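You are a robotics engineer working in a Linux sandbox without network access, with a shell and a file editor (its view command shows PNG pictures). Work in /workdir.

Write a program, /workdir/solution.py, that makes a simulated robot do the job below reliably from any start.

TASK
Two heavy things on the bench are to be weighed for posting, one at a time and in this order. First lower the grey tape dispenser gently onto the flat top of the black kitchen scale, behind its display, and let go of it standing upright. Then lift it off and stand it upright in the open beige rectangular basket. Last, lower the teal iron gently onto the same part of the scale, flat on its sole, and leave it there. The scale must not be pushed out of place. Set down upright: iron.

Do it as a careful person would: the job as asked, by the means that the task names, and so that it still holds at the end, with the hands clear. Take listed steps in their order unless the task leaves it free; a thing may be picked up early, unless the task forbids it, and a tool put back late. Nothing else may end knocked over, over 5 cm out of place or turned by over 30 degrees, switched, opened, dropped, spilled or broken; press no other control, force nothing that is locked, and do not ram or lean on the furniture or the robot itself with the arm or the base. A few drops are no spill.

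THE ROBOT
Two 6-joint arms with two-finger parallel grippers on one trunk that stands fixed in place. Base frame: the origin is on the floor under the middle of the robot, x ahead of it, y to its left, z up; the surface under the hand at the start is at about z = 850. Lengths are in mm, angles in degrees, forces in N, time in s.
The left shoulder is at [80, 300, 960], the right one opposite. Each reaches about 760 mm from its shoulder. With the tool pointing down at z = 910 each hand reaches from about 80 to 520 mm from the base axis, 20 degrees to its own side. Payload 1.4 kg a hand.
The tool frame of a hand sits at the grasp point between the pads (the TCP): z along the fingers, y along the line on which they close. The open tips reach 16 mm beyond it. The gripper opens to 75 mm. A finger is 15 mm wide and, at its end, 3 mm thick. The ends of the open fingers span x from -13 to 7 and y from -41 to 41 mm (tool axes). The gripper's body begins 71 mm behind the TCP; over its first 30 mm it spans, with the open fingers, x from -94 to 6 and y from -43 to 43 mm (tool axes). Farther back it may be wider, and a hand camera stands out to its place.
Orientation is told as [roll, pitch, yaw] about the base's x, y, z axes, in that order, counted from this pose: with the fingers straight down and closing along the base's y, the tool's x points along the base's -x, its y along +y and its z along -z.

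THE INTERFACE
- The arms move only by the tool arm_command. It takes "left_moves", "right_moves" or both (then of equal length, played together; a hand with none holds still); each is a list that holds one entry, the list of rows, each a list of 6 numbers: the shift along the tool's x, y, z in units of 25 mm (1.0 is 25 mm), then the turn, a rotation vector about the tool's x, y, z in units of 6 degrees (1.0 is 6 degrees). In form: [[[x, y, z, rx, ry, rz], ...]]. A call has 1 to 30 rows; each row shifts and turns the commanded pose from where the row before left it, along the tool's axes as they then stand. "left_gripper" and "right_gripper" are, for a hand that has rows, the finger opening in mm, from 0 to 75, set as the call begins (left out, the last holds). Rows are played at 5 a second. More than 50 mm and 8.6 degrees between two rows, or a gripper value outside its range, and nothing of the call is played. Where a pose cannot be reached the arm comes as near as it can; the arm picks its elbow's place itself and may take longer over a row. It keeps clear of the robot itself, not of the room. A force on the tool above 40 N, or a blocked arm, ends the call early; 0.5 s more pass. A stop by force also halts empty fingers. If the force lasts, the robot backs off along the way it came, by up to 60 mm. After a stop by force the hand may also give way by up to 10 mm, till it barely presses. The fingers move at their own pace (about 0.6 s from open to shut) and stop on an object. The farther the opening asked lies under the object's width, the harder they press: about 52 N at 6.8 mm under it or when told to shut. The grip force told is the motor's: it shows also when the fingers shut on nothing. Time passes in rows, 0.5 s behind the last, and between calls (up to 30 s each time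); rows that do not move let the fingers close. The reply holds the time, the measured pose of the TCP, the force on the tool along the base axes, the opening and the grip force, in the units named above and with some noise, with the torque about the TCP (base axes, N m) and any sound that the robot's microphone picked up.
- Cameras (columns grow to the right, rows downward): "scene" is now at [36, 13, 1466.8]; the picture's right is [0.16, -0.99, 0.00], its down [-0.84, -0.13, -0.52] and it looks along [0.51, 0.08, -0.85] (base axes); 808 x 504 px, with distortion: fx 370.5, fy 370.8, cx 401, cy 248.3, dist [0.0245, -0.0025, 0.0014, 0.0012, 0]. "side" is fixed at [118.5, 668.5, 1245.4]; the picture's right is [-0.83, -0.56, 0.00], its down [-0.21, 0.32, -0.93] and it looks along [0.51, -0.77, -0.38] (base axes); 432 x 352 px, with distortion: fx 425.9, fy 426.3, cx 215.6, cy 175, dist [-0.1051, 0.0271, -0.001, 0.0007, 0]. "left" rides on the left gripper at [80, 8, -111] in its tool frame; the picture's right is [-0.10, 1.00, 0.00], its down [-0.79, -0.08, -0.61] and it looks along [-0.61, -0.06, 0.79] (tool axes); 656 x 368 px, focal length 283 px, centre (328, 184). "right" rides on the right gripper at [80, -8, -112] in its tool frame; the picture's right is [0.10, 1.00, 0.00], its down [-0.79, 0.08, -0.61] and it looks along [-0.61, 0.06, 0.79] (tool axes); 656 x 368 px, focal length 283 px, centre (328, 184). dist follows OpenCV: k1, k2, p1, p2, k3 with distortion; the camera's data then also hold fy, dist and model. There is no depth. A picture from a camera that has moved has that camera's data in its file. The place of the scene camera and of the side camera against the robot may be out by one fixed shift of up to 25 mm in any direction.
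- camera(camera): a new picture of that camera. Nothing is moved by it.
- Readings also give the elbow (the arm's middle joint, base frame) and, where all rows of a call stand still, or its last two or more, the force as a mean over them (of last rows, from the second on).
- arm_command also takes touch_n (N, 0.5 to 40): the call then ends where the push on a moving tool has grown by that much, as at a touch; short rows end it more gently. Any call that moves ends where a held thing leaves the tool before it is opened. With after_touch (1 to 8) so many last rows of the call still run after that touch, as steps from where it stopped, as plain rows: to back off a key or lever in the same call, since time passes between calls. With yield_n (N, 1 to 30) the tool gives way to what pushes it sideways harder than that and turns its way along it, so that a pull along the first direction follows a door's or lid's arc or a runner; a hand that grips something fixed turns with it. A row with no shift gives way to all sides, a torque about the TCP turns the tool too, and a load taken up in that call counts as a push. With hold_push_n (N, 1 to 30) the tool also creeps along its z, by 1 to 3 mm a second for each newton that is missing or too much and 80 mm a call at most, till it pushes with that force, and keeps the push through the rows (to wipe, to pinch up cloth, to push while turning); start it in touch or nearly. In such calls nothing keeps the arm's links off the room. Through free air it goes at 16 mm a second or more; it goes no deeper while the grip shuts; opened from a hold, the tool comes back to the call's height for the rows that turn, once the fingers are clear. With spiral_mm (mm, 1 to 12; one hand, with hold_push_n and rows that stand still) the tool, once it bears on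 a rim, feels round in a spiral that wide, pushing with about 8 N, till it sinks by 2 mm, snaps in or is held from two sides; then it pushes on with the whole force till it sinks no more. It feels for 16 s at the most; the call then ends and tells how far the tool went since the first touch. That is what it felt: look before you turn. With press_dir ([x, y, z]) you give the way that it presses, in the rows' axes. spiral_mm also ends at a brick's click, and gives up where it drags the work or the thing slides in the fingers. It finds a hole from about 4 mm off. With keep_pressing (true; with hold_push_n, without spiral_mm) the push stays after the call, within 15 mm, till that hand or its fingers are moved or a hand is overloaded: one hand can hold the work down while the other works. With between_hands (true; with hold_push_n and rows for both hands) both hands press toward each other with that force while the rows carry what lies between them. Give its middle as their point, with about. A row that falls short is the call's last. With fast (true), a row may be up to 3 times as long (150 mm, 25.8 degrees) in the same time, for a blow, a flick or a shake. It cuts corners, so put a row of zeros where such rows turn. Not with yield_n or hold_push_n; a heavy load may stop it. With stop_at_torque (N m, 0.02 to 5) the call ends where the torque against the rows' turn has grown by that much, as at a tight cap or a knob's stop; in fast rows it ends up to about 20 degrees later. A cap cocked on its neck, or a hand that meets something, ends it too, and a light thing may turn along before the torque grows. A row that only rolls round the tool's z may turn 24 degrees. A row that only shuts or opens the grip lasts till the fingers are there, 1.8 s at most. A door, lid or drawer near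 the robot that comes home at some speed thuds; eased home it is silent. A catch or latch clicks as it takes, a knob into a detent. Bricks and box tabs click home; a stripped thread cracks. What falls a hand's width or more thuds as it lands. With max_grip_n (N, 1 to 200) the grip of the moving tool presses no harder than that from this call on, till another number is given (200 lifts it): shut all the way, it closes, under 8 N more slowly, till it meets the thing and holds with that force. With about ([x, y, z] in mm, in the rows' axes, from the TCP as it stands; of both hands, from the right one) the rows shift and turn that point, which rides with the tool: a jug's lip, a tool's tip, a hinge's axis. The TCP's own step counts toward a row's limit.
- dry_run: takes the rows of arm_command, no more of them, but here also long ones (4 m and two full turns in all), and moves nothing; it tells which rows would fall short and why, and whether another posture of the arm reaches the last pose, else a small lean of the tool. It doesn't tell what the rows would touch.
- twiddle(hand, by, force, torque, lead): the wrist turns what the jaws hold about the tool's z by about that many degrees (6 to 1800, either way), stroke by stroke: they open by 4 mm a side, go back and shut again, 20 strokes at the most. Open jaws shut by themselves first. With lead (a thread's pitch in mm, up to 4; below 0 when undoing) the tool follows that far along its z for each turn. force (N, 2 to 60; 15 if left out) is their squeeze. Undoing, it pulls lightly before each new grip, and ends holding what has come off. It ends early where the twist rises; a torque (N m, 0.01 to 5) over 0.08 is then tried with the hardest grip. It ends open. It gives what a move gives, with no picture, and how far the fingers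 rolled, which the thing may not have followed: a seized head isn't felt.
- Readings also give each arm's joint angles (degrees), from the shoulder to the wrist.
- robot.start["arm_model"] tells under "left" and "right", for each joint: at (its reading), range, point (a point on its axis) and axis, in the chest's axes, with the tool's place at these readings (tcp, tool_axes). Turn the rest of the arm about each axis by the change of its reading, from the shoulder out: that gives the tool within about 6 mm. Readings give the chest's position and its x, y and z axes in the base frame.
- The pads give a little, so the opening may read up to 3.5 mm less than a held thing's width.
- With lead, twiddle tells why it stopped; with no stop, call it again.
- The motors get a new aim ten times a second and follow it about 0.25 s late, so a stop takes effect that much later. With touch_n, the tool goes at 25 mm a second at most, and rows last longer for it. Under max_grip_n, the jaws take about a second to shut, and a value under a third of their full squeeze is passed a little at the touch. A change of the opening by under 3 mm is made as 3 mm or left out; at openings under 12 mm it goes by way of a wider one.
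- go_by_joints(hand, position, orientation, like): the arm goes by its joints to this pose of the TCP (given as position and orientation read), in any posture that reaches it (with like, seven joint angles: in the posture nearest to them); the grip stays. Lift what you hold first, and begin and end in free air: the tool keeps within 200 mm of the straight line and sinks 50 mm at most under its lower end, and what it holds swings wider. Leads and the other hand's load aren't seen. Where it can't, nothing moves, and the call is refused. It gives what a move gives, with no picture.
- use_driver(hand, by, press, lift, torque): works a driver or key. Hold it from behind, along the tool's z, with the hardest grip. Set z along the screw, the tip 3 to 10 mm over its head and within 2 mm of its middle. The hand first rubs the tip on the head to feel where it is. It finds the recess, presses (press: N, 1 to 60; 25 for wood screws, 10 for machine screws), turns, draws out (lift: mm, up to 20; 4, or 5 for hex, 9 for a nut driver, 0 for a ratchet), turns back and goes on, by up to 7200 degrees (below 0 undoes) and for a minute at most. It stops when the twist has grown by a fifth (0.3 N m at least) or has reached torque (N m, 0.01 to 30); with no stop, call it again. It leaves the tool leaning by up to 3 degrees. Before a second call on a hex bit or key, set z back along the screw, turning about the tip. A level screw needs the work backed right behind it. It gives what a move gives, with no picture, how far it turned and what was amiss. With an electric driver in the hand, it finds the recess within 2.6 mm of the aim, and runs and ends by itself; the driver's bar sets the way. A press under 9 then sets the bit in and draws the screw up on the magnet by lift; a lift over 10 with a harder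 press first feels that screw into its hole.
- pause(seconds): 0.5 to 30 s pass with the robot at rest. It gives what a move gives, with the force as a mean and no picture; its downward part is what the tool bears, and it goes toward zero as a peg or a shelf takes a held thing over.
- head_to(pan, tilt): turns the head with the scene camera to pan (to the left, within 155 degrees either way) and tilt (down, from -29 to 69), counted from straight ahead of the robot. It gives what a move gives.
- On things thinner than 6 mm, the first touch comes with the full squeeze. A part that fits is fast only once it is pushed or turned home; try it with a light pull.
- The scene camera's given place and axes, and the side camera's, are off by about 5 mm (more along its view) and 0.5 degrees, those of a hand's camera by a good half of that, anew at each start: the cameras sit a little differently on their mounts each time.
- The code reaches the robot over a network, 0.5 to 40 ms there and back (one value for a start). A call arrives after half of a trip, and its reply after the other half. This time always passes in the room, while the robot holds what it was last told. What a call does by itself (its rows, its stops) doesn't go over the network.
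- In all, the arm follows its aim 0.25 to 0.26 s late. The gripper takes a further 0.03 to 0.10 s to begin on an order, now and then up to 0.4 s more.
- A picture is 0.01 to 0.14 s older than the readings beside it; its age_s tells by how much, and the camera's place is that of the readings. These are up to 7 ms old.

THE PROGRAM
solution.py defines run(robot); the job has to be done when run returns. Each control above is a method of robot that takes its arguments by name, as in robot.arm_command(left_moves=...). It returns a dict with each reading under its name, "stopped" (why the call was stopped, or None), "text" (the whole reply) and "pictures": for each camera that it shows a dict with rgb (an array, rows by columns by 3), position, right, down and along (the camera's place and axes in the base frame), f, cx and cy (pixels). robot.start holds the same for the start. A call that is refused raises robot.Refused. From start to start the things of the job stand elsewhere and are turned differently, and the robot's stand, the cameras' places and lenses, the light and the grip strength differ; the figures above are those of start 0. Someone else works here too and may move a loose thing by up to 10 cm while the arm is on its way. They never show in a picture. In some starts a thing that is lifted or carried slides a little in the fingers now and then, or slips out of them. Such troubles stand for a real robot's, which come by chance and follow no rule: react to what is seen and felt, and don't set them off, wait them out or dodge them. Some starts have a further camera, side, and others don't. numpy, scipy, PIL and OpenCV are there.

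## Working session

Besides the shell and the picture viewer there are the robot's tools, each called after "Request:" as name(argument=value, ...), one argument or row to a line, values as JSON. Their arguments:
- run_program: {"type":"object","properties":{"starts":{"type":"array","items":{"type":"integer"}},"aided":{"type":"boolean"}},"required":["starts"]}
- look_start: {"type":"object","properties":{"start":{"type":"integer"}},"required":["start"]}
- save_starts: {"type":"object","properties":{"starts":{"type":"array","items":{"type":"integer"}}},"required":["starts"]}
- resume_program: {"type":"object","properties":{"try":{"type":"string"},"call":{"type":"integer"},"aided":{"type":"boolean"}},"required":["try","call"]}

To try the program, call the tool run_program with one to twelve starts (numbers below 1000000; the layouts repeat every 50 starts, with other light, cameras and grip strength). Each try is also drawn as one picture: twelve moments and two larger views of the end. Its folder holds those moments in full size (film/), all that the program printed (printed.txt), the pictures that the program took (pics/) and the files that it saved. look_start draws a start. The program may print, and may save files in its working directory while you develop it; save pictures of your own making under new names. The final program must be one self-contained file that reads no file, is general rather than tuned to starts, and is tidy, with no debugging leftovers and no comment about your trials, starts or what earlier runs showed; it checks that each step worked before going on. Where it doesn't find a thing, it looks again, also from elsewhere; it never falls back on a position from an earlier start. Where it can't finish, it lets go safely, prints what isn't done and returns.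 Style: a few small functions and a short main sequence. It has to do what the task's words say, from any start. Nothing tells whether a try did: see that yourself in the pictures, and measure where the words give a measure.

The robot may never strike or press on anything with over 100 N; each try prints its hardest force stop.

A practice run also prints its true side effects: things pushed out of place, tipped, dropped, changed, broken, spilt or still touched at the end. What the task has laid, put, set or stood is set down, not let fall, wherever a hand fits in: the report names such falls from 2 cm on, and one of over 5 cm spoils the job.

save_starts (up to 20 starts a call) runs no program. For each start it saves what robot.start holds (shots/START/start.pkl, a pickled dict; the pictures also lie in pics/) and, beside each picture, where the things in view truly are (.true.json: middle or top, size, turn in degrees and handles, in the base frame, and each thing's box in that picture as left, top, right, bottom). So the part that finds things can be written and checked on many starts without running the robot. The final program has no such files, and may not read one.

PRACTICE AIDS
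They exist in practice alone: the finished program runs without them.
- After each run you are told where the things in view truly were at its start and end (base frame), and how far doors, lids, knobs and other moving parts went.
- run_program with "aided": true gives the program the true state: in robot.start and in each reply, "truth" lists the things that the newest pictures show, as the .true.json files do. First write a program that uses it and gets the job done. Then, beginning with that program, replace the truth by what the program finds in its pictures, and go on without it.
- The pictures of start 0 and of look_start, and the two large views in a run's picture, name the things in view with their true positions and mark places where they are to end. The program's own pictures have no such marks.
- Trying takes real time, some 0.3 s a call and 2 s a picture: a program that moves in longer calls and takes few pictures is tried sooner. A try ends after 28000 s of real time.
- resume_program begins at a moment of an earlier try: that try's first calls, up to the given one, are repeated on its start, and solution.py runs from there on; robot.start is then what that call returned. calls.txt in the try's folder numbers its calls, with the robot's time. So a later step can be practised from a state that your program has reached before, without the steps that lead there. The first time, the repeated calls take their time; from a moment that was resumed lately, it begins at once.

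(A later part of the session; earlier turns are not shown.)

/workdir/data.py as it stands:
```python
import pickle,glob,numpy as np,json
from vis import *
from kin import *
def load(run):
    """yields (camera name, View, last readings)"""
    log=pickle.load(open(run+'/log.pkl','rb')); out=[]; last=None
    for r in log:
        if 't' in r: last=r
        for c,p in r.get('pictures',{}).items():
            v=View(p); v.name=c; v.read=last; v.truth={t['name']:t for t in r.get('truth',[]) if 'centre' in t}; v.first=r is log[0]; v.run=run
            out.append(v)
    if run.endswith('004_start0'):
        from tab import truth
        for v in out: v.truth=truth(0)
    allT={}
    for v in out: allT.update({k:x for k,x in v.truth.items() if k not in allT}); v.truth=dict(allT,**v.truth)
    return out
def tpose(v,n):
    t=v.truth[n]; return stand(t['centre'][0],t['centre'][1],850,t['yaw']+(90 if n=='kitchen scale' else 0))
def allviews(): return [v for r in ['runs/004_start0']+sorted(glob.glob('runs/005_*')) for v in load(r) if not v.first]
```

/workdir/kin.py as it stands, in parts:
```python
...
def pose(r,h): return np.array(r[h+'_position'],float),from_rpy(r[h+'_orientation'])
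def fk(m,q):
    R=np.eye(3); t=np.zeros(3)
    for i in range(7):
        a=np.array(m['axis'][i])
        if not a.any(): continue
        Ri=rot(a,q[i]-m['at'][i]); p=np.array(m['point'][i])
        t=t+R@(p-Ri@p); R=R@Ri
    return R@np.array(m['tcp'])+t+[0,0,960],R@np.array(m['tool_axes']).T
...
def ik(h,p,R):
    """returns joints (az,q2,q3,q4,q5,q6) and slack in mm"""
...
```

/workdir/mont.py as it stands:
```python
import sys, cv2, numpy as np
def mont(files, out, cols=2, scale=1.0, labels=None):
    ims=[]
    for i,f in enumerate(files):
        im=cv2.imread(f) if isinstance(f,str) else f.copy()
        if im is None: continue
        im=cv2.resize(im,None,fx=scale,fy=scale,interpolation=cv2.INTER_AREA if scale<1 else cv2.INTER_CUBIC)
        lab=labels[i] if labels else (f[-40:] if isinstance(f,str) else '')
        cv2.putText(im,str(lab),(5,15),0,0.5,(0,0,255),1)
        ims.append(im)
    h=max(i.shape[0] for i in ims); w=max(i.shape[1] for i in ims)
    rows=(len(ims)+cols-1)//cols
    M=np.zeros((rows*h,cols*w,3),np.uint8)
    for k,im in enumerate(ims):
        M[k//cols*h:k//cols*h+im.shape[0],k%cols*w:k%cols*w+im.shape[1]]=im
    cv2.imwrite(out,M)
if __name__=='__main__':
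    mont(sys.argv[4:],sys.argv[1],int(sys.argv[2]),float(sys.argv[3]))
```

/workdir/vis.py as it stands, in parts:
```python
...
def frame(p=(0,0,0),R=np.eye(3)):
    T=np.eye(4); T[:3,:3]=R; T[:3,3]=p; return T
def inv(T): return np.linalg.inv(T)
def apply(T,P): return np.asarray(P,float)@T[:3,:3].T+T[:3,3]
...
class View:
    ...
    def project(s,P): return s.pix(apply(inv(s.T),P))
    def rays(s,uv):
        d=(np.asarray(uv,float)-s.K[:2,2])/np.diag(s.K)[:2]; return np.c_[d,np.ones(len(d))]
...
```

View /workdir/tmp/m1.png

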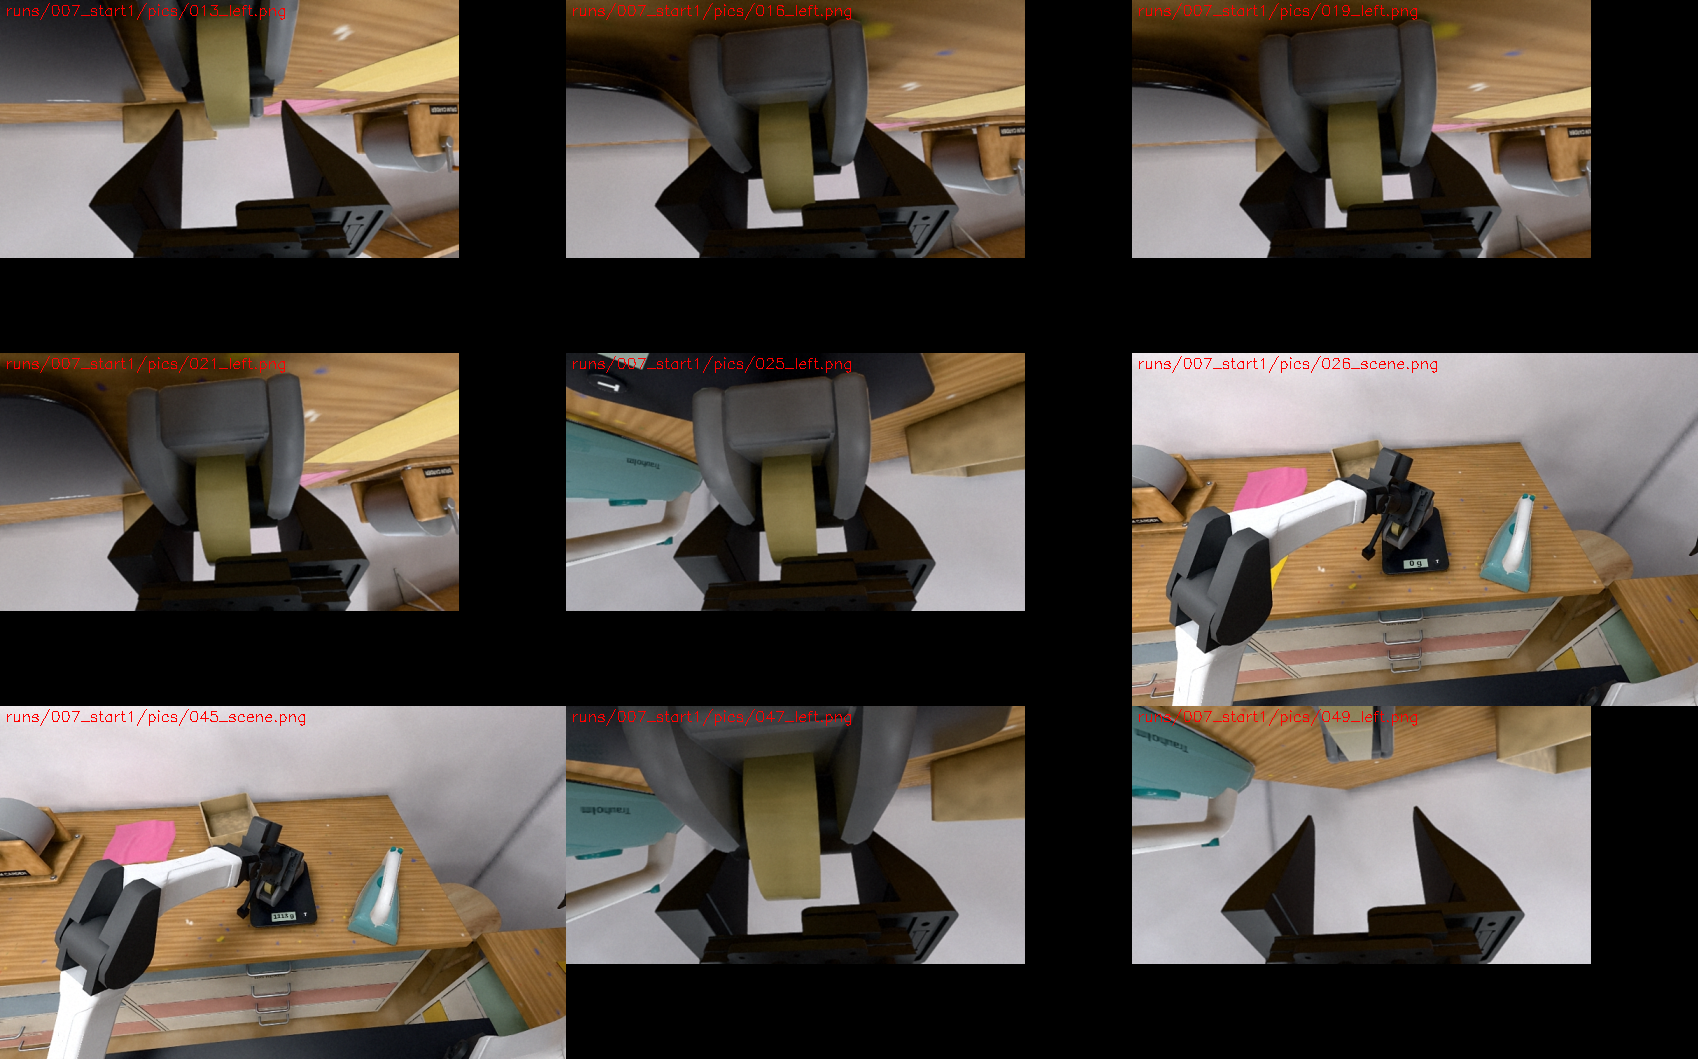

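```bash
cd /workdir; python3 - <<'E'
import cv2,glob
from mont import mont
P='runs/006_start0/pics/'
def crop(f,x0,y0,x1,y1,s,g=.5):
    im=cv2.imread(f)[y0:y1,x0:x1]; im=(255*(im/255.)**g).astype('uint8'); im=cv2.resize(im,None,fx=s,fy=s,interpolation=cv2.INTER_CUBIC)
    for x in range((x0+49)//50*50,x1,50): cv2.line(im,(int((x-x0+.5)*s),0),(int((x-x0+.5)*s),12),(0,0,255)); cv2.putText(im,str(x),(int((x-x0)*s),25),0,.4,(0,0,255))
    return im
a=crop(P+'007_left.png',100,128,580,368,2); b=crop(P+'009_left.png',100,128,580,368,2)
f=sorted(glob.glob('runs/007_start1/pics/*scene.png'))[-1]
mont([a,b,crop('runs/004_start0/pics/028_side.png',180,20,380,250,2.08,.6),crop(f,300,130,540,330,2.4,.7)],'tmp/m1.png',2,1)
E
cat runs/006_start0/pics/007_left.json
```

```text
{"position": [170.4, 437.0, 1156.3], "right": [-0.7037, 0.7095, 0.0354], "down": [0.3993, 0.3538, 0.8458], "along": [0.5877, 0.6094, -0.5323], "f": 283.4, "cx": 328.0, "cy": 184.0, "age_s": 0.029}
```

View /workdir/tmp/m1.png

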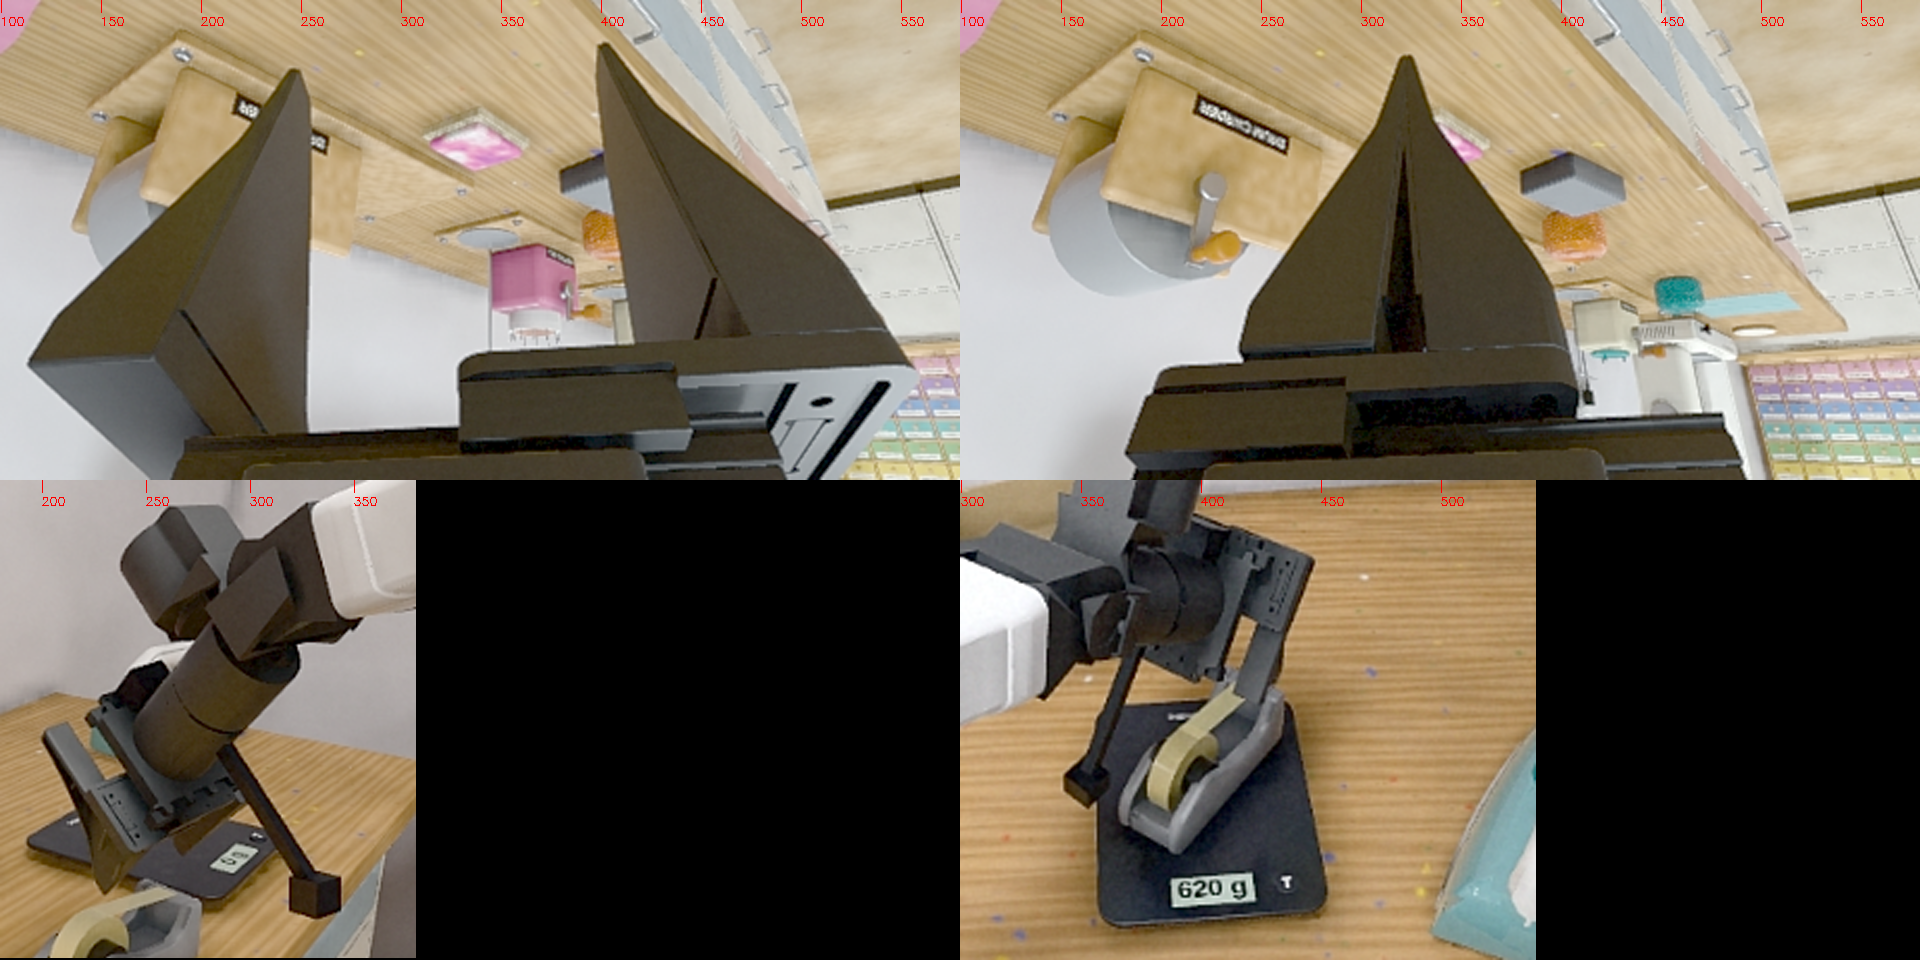

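```bash
cd /workdir; cat > c3.py <<'E'
from data import *
np.set_printoptions(precision=1,suppress=True,linewidth=200)
V=[v for v in load('runs/006_start0') if v.name=='left' and not v.first]
v=V[0]; M=inv(frame(*pose(v.read,'left')))@v.T; print(M[:3,3])
def tri(a,b,s):
    da=M[:3,:3]@v.rays([a])[0]; db=M[:3,:3]@v.rays([b])[0]
    t=np.linalg.lstsq(np.c_[da,-db],np.array([0,37.5*s,0]),rcond=None)[0]
    return M[:3,3]+t[0]*da,M[:3,3]+t[1]*db
for n,a,b,s in [('tip',(247.5,163),(321,156.5),-1),('outer',(115,309),(240,304.5),-1),('knee',(127.5,287),(246.5,279.5),-1),('inner',(176.5,307),(306,300.5),-1),('tipR',(401.5,150),(325,156.5),1),('kneeR',(512,250),(394,266),1),('plate',(556,311),(410,320),1),('plate2',(332,308),(200,312),1)]: print(n,*tri(a,b,s))
def on_y(a,y): d=M[:3,:3]@v.rays([a])[0]; return M[:3,3]+d*(y-M[1,3])/d[1]
for a in [(250,164),(255,180),(253,340),(191,284),(230,342)]: print(a,on_y(a,-37.5))
for a in [(398,152),(399,175),(418,298),(455,268)]: print(a,on_y(a,37.5))
# the camera cube from the side and scene pictures
import json
for run in ['runs/004_start0']:
  W=load(run); a=[w for w in W if w.name=='scene'][2]; b=[w for w in W if w.name=='side'][1]
  Tt=frame(*pose(a.read,'left'))
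  for p in [(80,8,-111),(88,8,-121),(-20,0,-135),(0,0,0),(-44,0,-100)]: print(p,b.project(apply(Tt,p)))
E
python3 c3.py; cat > c4.py <<'E'
from data import *
np.set_printoptions(precision=2,suppress=True,linewidth=200)
log=[r for r in pickle.load(open('runs/007_start1/log.pkl','rb')) if 't' in r]
m=log[0]['arm_model']['left']
def jac(q):
    p0,R0_=fk(m,q); J=[]
    for i in (0,1,3,4,5,6):
        q1=np.array(q,float); q1[i]+=.01; p,R=fk(m,q1); J.append(np.r_[(p-p0)/1000,Rot.from_matrix(R@R0_.T).as_rotvec()]/np.radians(.01))
    return np.array(J).T
for r in log[7:]:
    q=np.array(r['left_joint angles']); J=jac(q); tau=J.T@np.r_[r['left_ft_force'],r['left_moment']]
    print(r['t'],q[[0,1,3,4,5,6]],'tau',tau,'unit',J.T@[0,0,-6.08,0,0,0])
E
python3 c4.py | awk 'NR<9||NR>19'; python3 - <<'E'
from data import *
np.set_printoptions(precision=2,suppress=True,linewidth=200)
log=[r for r in pickle.load(open('runs/007_start1/log.pkl','rb')) if 't' in r]
r=[r for r in log if abs(r['t']-18.2)<.01][0]; p,R=pose(r,'left'); print(ik('left',p+[0,0,70],R))
E
```

```text
[  80.5    8.5 -111.5]
tip [  5.1 -39.9   8.4] [ 5.3 -2.4  8.5]
outer [  7.1 -61.2 -68.5] [  6.8 -23.8 -68.9]
knee [  8.1 -60.6 -62. ] [  8.3 -23.1 -61.8]
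inner [  7.3 -42.3 -69. ] [  7.3  -4.8 -69. ]
tipR [ 5.8 37.2  7.8] [ 5.7 -0.3  7.7]
kneeR [  3.8  59.5 -53.5] [  2.2  22.2 -55.8]
plate [  4.   60.5 -73.6] [  3.8  23.  -74.1]
plate2 [  6.2   2.4 -71. ] [  6.5 -35.1 -70.4]
(250, 164) [  6.4 -37.5   5.2]
(255, 180) [ -3.4 -37.5   5.1]
(253, 340) [-48.  -37.5 -54.5]
(191, 284) [ 12.3 -37.5 -65. ]
(230, 342) [-24.3 -37.5 -65.3]
(398, 152) [-0.7 37.5 16.4]
(399, 175) [-11.5  37.5  10.7]
(418, 298) [-42.2  37.5 -41.8]
(455, 268) [  9.9  37.5 -63.1]
(80, 8, -111) [308.6 221.8]
(88, 8, -121) [316.7 224. ]
(-20, 0, -135) [281.2 143.9]
(0, 0, 0) [243.4 206.3]
(-44, 0, -100) [259.3 144.5]
12.1 [ 38.9  15.6  99.9  35.1 130.1  49.2] tau [-1.    0.89  2.34  1.45  0.2  -0.25] unit [ 0.    2.45  2.01  0.51 -0.43 -0.  ]
13.5 [ 37.3  20.3 103.1  25.8 130.   47.9] tau [-0.   -0.52 -0.37 -0.04  0.14  0.  ] unit [ 0.    2.54  1.98  0.54 -0.43 -0.  ]
15.5 [ 36.4  24.2 107.1  19.  128.3  47.6] tau [ 0.47 -1.28 -0.09  0.33  0.11 -0.03] unit [ 0.    2.54  1.88  0.52 -0.41 -0.  ]
16.2 [ 36.4  24.2 107.2  19.  128.3  47.6] tau [ 0.86 -2.22 -1.47 -0.26 -0.13  0.03] unit [ 0.    2.53  1.88  0.52 -0.41 -0.  ]
18.2 [ 36.4  24.2 107.2  18.8 127.9  47.4] tau [ 0.42 -2.01 -1.41 -0.35 -0.06  0.1 ] unit [ 0.    2.54  1.88  0.52 -0.4  -0.  ]
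20.8 [ 36.2  22.6 100.2  34.6 126.2  47.6] tau [ 0.51  3.48  2.55  0.44 -0.7   0.12] unit [ 0.    2.43  1.81  0.36 -0.4   0.02]
23.5 [ 36.2  22.5 100.1  34.6 126.2  47.6] tau [ 0.71  3.63  2.67  0.48 -0.78  0.08] unit [ 0.    2.43  1.82  0.37 -0.4   0.02]
27.2 [36.3 37.4 74.8 21.7 88.4 -1.3] tau [ 0.31  4.14  4.97  2.82 -0.06  0.1 ] unit [ 0.    3.36  2.38  0.87  0.01 -0.  ]
40.8 [36.2 41.9 77.6 12.2 87.4 -0.9] tau [ 0.47 -0.73 -0.11  0.53  0.03  0.01] unit [ 0.    3.46  2.39  0.91  0.03 -0.  ]
41.9 [36.2 41.9 77.7 12.  87.4 -0.8] tau [ 0.48 -0.95 -0.5   0.32  0.1   0.01] unit [ 0.    3.46  2.39  0.91  0.03 -0.  ]
43.0 [36.2 41.9 77.7 11.8 87.4 -0.8] tau [ 0.31 -2.95 -1.65  0.08  0.18 -0.01] unit [ 0.    3.47  2.39  0.92  0.03 -0.  ]
44.1 [36.3 41.9 77.8 11.6 87.7 -0.7] tau [ 0.32 -2.71 -1.33  0.26  0.12 -0.06] unit [ 0.    3.47  2.4   0.92  0.02 -0.  ]
45.7 [36.3 42.  78.   3.5 87.2 -0.6] tau [ 0.33 -1.07 -0.08  0.24 -0.09  0.03] unit [ 0.    3.62  2.54  1.07  0.03 -0.  ]
47.3 [36.1 40.3 63.9 20.3 87.1 -0.7] tau [ 0.34  2.13  2.2   1.21 -0.06  0.03] unit [-0.    3.62  2.59  1.05  0.03 -0.  ]
(array([-36.42,  18.95,  97.62,  33.54,  37.86, -47.34]), np.float64(132.07133489563012))
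```

```bash
cd /workdir && ls -la && cat kin.py && cat vis.py
```

```text
total 120
drwxr-xr-x  7 agent agent  4096 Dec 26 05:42 .
drwxr-xr-x 22 root  root   4096 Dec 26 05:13 ..
-rw-r--r--  1 agent agent   925 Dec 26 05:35 c1.py
-rw-r--r--  1 agent agent  1012 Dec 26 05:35 c2.py
-rw-r--r--  1 agent agent  1283 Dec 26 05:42 c3.py
-rw-r--r--  1 agent agent   610 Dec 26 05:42 c4.py
-rw-r--r--  1 agent agent  2997 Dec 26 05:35 calib.py
-rw-r--r--  1 agent agent  1288 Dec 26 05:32 cstat.py
-rw-r--r--  1 agent agent   957 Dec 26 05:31 data.py
-rw-r--r--  1 agent agent  2183 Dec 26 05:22 kin.py
-rw-r--r--  1 agent agent    82 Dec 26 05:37 mk.sh
-rw-r--r--  1 agent agent  1905 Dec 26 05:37 models.py
-rw-r--r--  1 agent agent   856 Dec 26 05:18 mont.py
drwxr-xr-x  2 agent agent  4096 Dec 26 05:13 pics
drwxr-xr-x 13 agent agent  4096 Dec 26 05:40 runs
drwxr-xr-x 22 agent agent  4096 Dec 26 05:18 shots
-rw-r--r--  1 agent agent   538 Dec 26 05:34 showc.py
-rw-r--r--  1 agent agent 16048 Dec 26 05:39 solution.py
drwxr-xr-x  3 agent agent  4096 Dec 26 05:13 start0
-rw-r--r--  1 agent agent   892 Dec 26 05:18 tab.py
drwxr-xr-x  2 agent agent  4096 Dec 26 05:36 tmp
-rw-r--r--  1 agent agent  7730 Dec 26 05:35 vis.py
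-rw-r--r--  1 agent agent  1871 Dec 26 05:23 x1.py
-rw-r--r--  1 agent agent  2597 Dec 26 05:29 x2.py
-rw-r--r--  1 agent agent  1406 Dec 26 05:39 x3.py
-rw-r--r--  1 agent agent  2842 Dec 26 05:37 xlib.py
import numpy as np
from scipy.spatial.transform import Rotation as Rot
R0=np.diag([-1.,1.,-1.])
def rot(axis,deg):
    a=np.asarray(axis,float); return Rot.from_rotvec(a/np.linalg.norm(a)*np.radians(deg)).as_matrix()
def from_rpy(rpy): return Rot.from_euler('xyz',rpy,degrees=True).as_matrix()@R0
def to_rpy(R): return Rot.from_matrix(R@R0).as_euler('xyz',degrees=True)
def pose(r,h): return np.array(r[h+'_position'],float),from_rpy(r[h+'_orientation'])
def fk(m,q):
    R=np.eye(3); t=np.zeros(3)
    for i in range(7):
        a=np.array(m['axis'][i])
        if not a.any(): continue
        Ri=rot(a,q[i]-m['at'][i]); p=np.array(m['point'][i])
        t=t+R@(p-Ri@p); R=R@Ri
    return R@np.array(m['tcp'])+t+[0,0,960],R@np.array(m['tool_axes']).T
def rows_between(p0,Ra,p1,Rb,step=25,turn=5,n=None):
    w=Rot.from_matrix(Ra.T@Rb).as_rotvec()
    if n is None: n=int(max(1,np.ceil(np.linalg.norm(p1-p0)/step),np.ceil(np.degrees(np.linalg.norm(w))/turn)))
    rows=[];R=Ra
    for i in range(n):
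        rows.append(list(R.T@(p1-p0)/n/25)+list(np.degrees(w)/n/6)); R=R@Rot.from_rotvec(w/n).as_matrix()
    return [[float(x) for x in r] for r in rows]
def tool(az,tilt): return rot([0,0,1],az)@rot([0,1,0],-tilt)@R0
L1,L2,BEND,L3,L4,OFF=264.0,252.2,13.76,74.0,166.3,44.0
def ik(h,p,R):
    """returns joints (az,q2,q3,q4,q5,q6) and slack in mm"""
    s=1 if h=='left' else -1
    W=np.asarray(p,float)-L4*R[:,2]-OFF*R[:,0]-[60,300*s,960]
    az=np.arctan2(W[1],W[0]); e=np.array([np.cos(az),np.sin(az),0]); n=np.array([-e[1],e[0],0])
    z=R[:,2]; q5=np.arcsin(np.clip(z@n,-1,1)); phi=np.arctan2(z@e,z[2])%(2*np.pi)
    r=np.hypot(W[0],W[1])-20-L3*np.sin(phi); hh=W[2]-L3*np.cos(phi)
    d=np.hypot(r,hh); slack=L1+L2-d
    c=np.clip((d*d-L1*L1-L2*L2)/(2*L1*L2),-1,1); b=np.arccos(c)
    q2=np.arctan2(r,hh)-np.arctan2(L2*np.sin(b),L1+L2*np.cos(b)); q3=b+np.radians(BEND)
    q4=phi-q2-q3
    a5=-np.cos(phi)*e+np.sin(phi)*np.array([0,0,1.])
    q6=np.arctan2(R[:,1]@a5,-R[:,0]@a5)
    return np.degrees([az,q2,q3,q4,q5,q6]),slack
def ok(h,p,R,m=3):
    q,sl=ik(h,p,R)
    return sl>m and -88+m<q[1]<118-m and q[2]<175-m and abs(q[3])<88-m and abs(q[4])<88-m and abs(q[5])<118-m
import cv2, numpy as np
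from scipy.spatial import ConvexHull
from scipy.spatial.transform import Rotation as Rot
from scipy import ndimage

def frame(p=(0,0,0),R=np.eye(3)):
    T=np.eye(4); T[:3,:3]=R; T[:3,3]=p; return T
def inv(T): return np.linalg.inv(T)
def apply(T,P): return np.asarray(P,float)@T[:3,:3].T+T[:3,3]
def stand(x,y,z,yaw): return frame((x,y,z),Rot.from_euler('z',yaw,degrees=True).as_matrix())
class Part:
    def __init__(s,colour,pts):
        pts=np.array(pts,float); h=ConvexHull(pts)
        s.colour=colour; s.pts=pts[h.vertices]; s.planes=np.unique(h.equations.round(5),axis=0)
def slab(profile,y0,y1): return [(x,y,z) for x,z in profile for y in (y0,y1)]
def disc(x,z,r,n=20):
    a=np.arange(n)*2*np.pi/n; return list(zip(x+r*np.cos(a),z+r*np.sin(a)))
def box(x0,x1,y0,y1,z0,z1): return [(x,y,z) for x in (x0,x1) for y in (y0,y1) for z in (z0,z1)]
def rounded(hx,hy,r,z):
    return [(sx*(hx-r+r*np.cos(a)),sy*(hy-r+r*np.sin(a)),z) for sx in (1,-1) for sy in (1,-1) for a in np.linspace(0,np.pi/2,5)]
def ball(c,r):
    k=np.arange(80)+.5; z=1-k/40; a=k*2.39996
    return list(np.array(c)+r*np.c_[np.sqrt(1-z*z)*np.cos(a),np.sqrt(1-z*z)*np.sin(a),z])
class View:
    def __init__(s,pic):
        s.K=np.array([[pic['f'],0,pic['cx']],[0,pic.get('fy',pic['f']),pic['cy']],[0,0,1]],float)
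        s.rgb=np.ascontiguousarray(pic['rgb'])
        s.near='dist' not in pic
        if 'dist' in pic: s.rgb=cv2.undistort(s.rgb,s.K,np.array(pic['dist'],float))
        R=Rot.from_matrix(np.array([pic['right'],pic['down'],pic['along']]).T).as_matrix()
        s.T=frame(pic['position'],R)
    def pix(s,Pc):
        return Pc[...,:2]/np.maximum(Pc[...,2:],1)*np.diag(s.K)[:2]+s.K[:2,2]
    def project(s,P): return s.pix(apply(inv(s.T),P))
    def rays(s,uv):
        d=(np.asarray(uv,float)-s.K[:2,2])/np.diag(s.K)[:2]; return np.c_[d,np.ones(len(d))]
    def on_plane(s,uv,z):
        d=s.rays(uv)@s.T[:3,:3].T; return s.T[:3,3]+d*((z-s.T[2,3])/d[:,2:])
def cast(parts,C,rays):
    """C: object in camera. index of first part hit, depth"""
    o=inv(C)[:3,3]; d=rays@C[:3,:3]
    depth=np.full(len(d),np.inf); idx=np.full(len(d),-1)
    for i,p in enumerate(parts):
        den=d@p.planes[:,:3].T; t=-(p.planes[:,:3]@o+p.planes[:,3])/np.where(den==0,1e-9,den)
        tin=np.where(den<0,t,0).max(1); tout=np.where(den>=0,t,np.inf).min(1)
        hit=(tin<tout)&(tin>0)&(tin<depth); depth[hit]=tin[hit]; idx[hit]=i
    return idx,depth
def outline(view,parts,C,gap=3.0):
    P=[];N=[];I=[]
    for i,p in enumerate(parts):
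        V=apply(C,p.pts)
        if V[:,2].min()<8: continue
        uv=view.pix(V); h=cv2.convexHull(uv.astype(np.float32),returnPoints=False)[:,0]
        a,b=h,np.roll(h,-1); e=uv[b]-uv[a]; L=np.linalg.norm(e,axis=1)+1e-9; cum=np.r_[0,np.cumsum(L)]
        s=np.arange(gap/2,cum[-1],gap); k=np.searchsorted(cum,s)-1; t=((s-cum[k])/L[k])[:,None]
        za,zb=V[a[k],2:],V[b[k],2:]; t=t*za/(t*za+(1-t)*zb)
        P.append(V[a[k]]*(1-t)+V[b[k]]*t); N.append((e/L[:,None])[k][:,::-1]*[1,-1]); I.append(np.full(len(s),i))
    if not P: return np.zeros((0,3)),np.zeros((0,2)),np.zeros(0,int),np.zeros(0,int)
    P,N,I=map(np.concatenate,(P,N,I)); uv=view.pix(P)
    H,W=view.rgb.shape[:2]; m=(uv[:,0]>3)&(uv[:,0]<W-4)&(uv[:,1]>3)&(uv[:,1]<H-4)
    P,N,I,uv=P[m],N[m],I[m],uv[m]
    inner,_=cast(parts,C,view.rays(uv-.5*N)); outer,_=cast(parts,C,view.rays(uv+.8*N))
    m=(inner==I)
    return P[m],N[m],I[m],outer[m]
def draw(view,parts,T,img=None,s=1,col=(255,0,0),allp=False):
    img=cv2.resize(view.rgb,None,fx=s,fy=s,interpolation=cv2.INTER_CUBIC) if img is None else img
    P,N,I,O=outline(view,parts,inv(view.T)@T,gap=3/s)
    for p,i,o in zip(view.pix(P),I,O):
        if allp or o<0 or parts[o].colour!=parts[i].colour:
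            u,v=((p+.5)*s-.5).round().astype(int); img[v,u]=col
    return img

COLOURS={ # log(R/G), log(G/B), log brightness, relative to the wood; then spreads
 'wood':(0,0,0,.04,.09,.45),'shade':(.05,.1,-.8,.07,.2,.4),'beige':(-.09,-.13,-.05,.035,.075,.4),'tape':(-.2,-.11,.1,.045,.09,.4),
 'grey':(-.28,-.52,-.2,.06,.09,.33),'black':(-.24,-.48,-1.35,.11,.22,.33),'white':(-.27,-.5,.5,.06,.08,.25),
 'teal':(-.65,-.5,0,.14,.08,.4),'yellow':(-.12,.95,0,.08,.35,.4),'pink':(.35,-.8,.3,.15,.15,.4)}
NAMES=list(COLOURS)
def classify(view):
    l=np.log(cv2.GaussianBlur(view.rgb.astype(np.float32),(0,0),.7)+6)
    F=np.dstack([l[...,0]-l[...,1],l[...,1]-l[...,2],l.mean(2)])
    m=(np.abs(F[...,0]-.33)<.17)&(np.abs(F[...,1]-.65)<.33)&(F[...,2]>3.9)
    ref=np.median(F[m],0) if m.mean()>.03 else np.array([.28,.5,4.7])
    F=F-ref.astype(np.float32); view.F=F
    C=np.array(list(COLOURS.values()),np.float32)
    P=np.array([(1+(((F-c[:3])/c[3:])**2).sum(2)/6)**-4.5/c[3:].prod()**.5 for c in C])
    view.prob=P/P.sum(0); return view.prob
def sample(img,uv):
    return cv2.remap(img,uv[...,0].astype(np.float32),uv[...,1].astype(np.float32),cv2.INTER_LINEAR,borderMode=cv2.BORDER_REPLICATE)
def chance(view,colour):
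    if not hasattr(view,'prob'): classify(view)
    mix={'lcd':('white','grey','teal'),'grey':('grey','white'),'beige':('beige','tape'),'scale':('black','grey') if view.near else ('black',)}.get(colour,(colour,))
    return sum(view.prob[NAMES.index(c)] for c in mix)
def edges(view,parts,T,reach,hide=None,fine=False):
    """outline points (camera frame), normals, offsets along them to the seen edge, weights"""
    P,N,I,O=outline(view,parts,inv(view.T)@T,gap=2.5)
    col=np.array([p.colour for p in parts]+['']); m=col[I]!=col[O]
    if hide is not None:
        u=view.pix(P).round().astype(int); m&=~hide[u[:,1],u[:,0]]
    P,N,I,O=P[m],N[m],I[m],O[m]
    if not len(P): return P,N,np.zeros(0),np.zeros(0),I
    s=np.arange(-2.5*reach-3,2.5*reach+3.01,.5); uv=view.pix(P)[:,None]+s[None,:,None]*N[:,None]
    prof=np.zeros(uv.shape[:2],np.float32)
    for c in set(col[I]):
        k=col[I]==c; prof[k]=sample(chance(view,c),uv[k])
    w=2.0 if reach<3 else 3.0
    k=np.arange(-int(w*2),int(w*2)+1); kern=-np.sign(k)*(1-np.abs(k)/(w*2+1.5)); kern/=kern.clip(0).sum()
    step=ndimage.correlate1d(prof,kern,axis=1,mode='nearest').clip(0)
    like=step**4
    if fine:
        g=np.linalg.norm(np.gradient(sample(view.rgb.astype(np.float32),uv),axis=1),axis=2)
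        like=step**2*(g/(g.max(1,keepdims=True)+2))**4*step.max(1,keepdims=True)**2
    if hide is not None: like*=sample(hide.astype(np.float32),uv)<.5
    like=like*np.exp(-.5*(s/reach)**2); tot=like.sum(1)
    best=s[like.argmax(1)]; near=like*(np.abs(s-best[:,None])<2.1)
    d=(near*s).sum(1)/(near.sum(1)+1e-9)
    return P,N,d,like.max(1)/(like.max(1)+.03),I
def fit(view,things,pivot,sigma,reaches=(8,6,4,3,2,1.5,1.5),hide=None):
    """one rigid correction E (base frame) for all things; returns E, share of outline matched"""
    x=np.zeros(6); Rc=view.T[:3,:3]; sig=np.array(sigma,float)*np.r_[1,1,1,[np.pi/180]*3]
    def corr(x): R=Rot.from_rotvec(x[3:]).as_matrix(); return frame(pivot+x[:3]-R@pivot,R)
    pivot=np.array(pivot,float)
    for reach in reaches:
        E=corr(x)
        P,N,d,w=[np.concatenate(a) for a in list(zip(*[edges(view,parts,E@T,reach,hide,reach<2) for parts,T in things]))[:4]]
        if len(P)<10: return E,0.0,9
        f=np.diag(view.K)[:2]
        g=np.c_[N*f,-(N*f*P[:,:2]).sum(1)/P[:,2]]/P[:,2:]@Rc.T
        J=np.c_[g,np.cross(apply(view.T,P)-pivot-x[:3],g)]
        dx=np.zeros(6); noise=3*max(1,reach/2)
        for _ in range(6):
            r=d-J@dx; W=w/(1+(r/(.6*reach))**2)/noise**2
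            dx=np.linalg.solve(J.T@(J*W[:,None])+np.diag(sig**-2),J.T@(W*d)-x/sig**2)
        x=x+dx
    r=d-J@dx
    return corr(x),float(np.mean(w*(np.abs(r)<1.5))),float(np.sqrt(np.average(np.minimum(r**2,4),weights=w+1e-6)))
```

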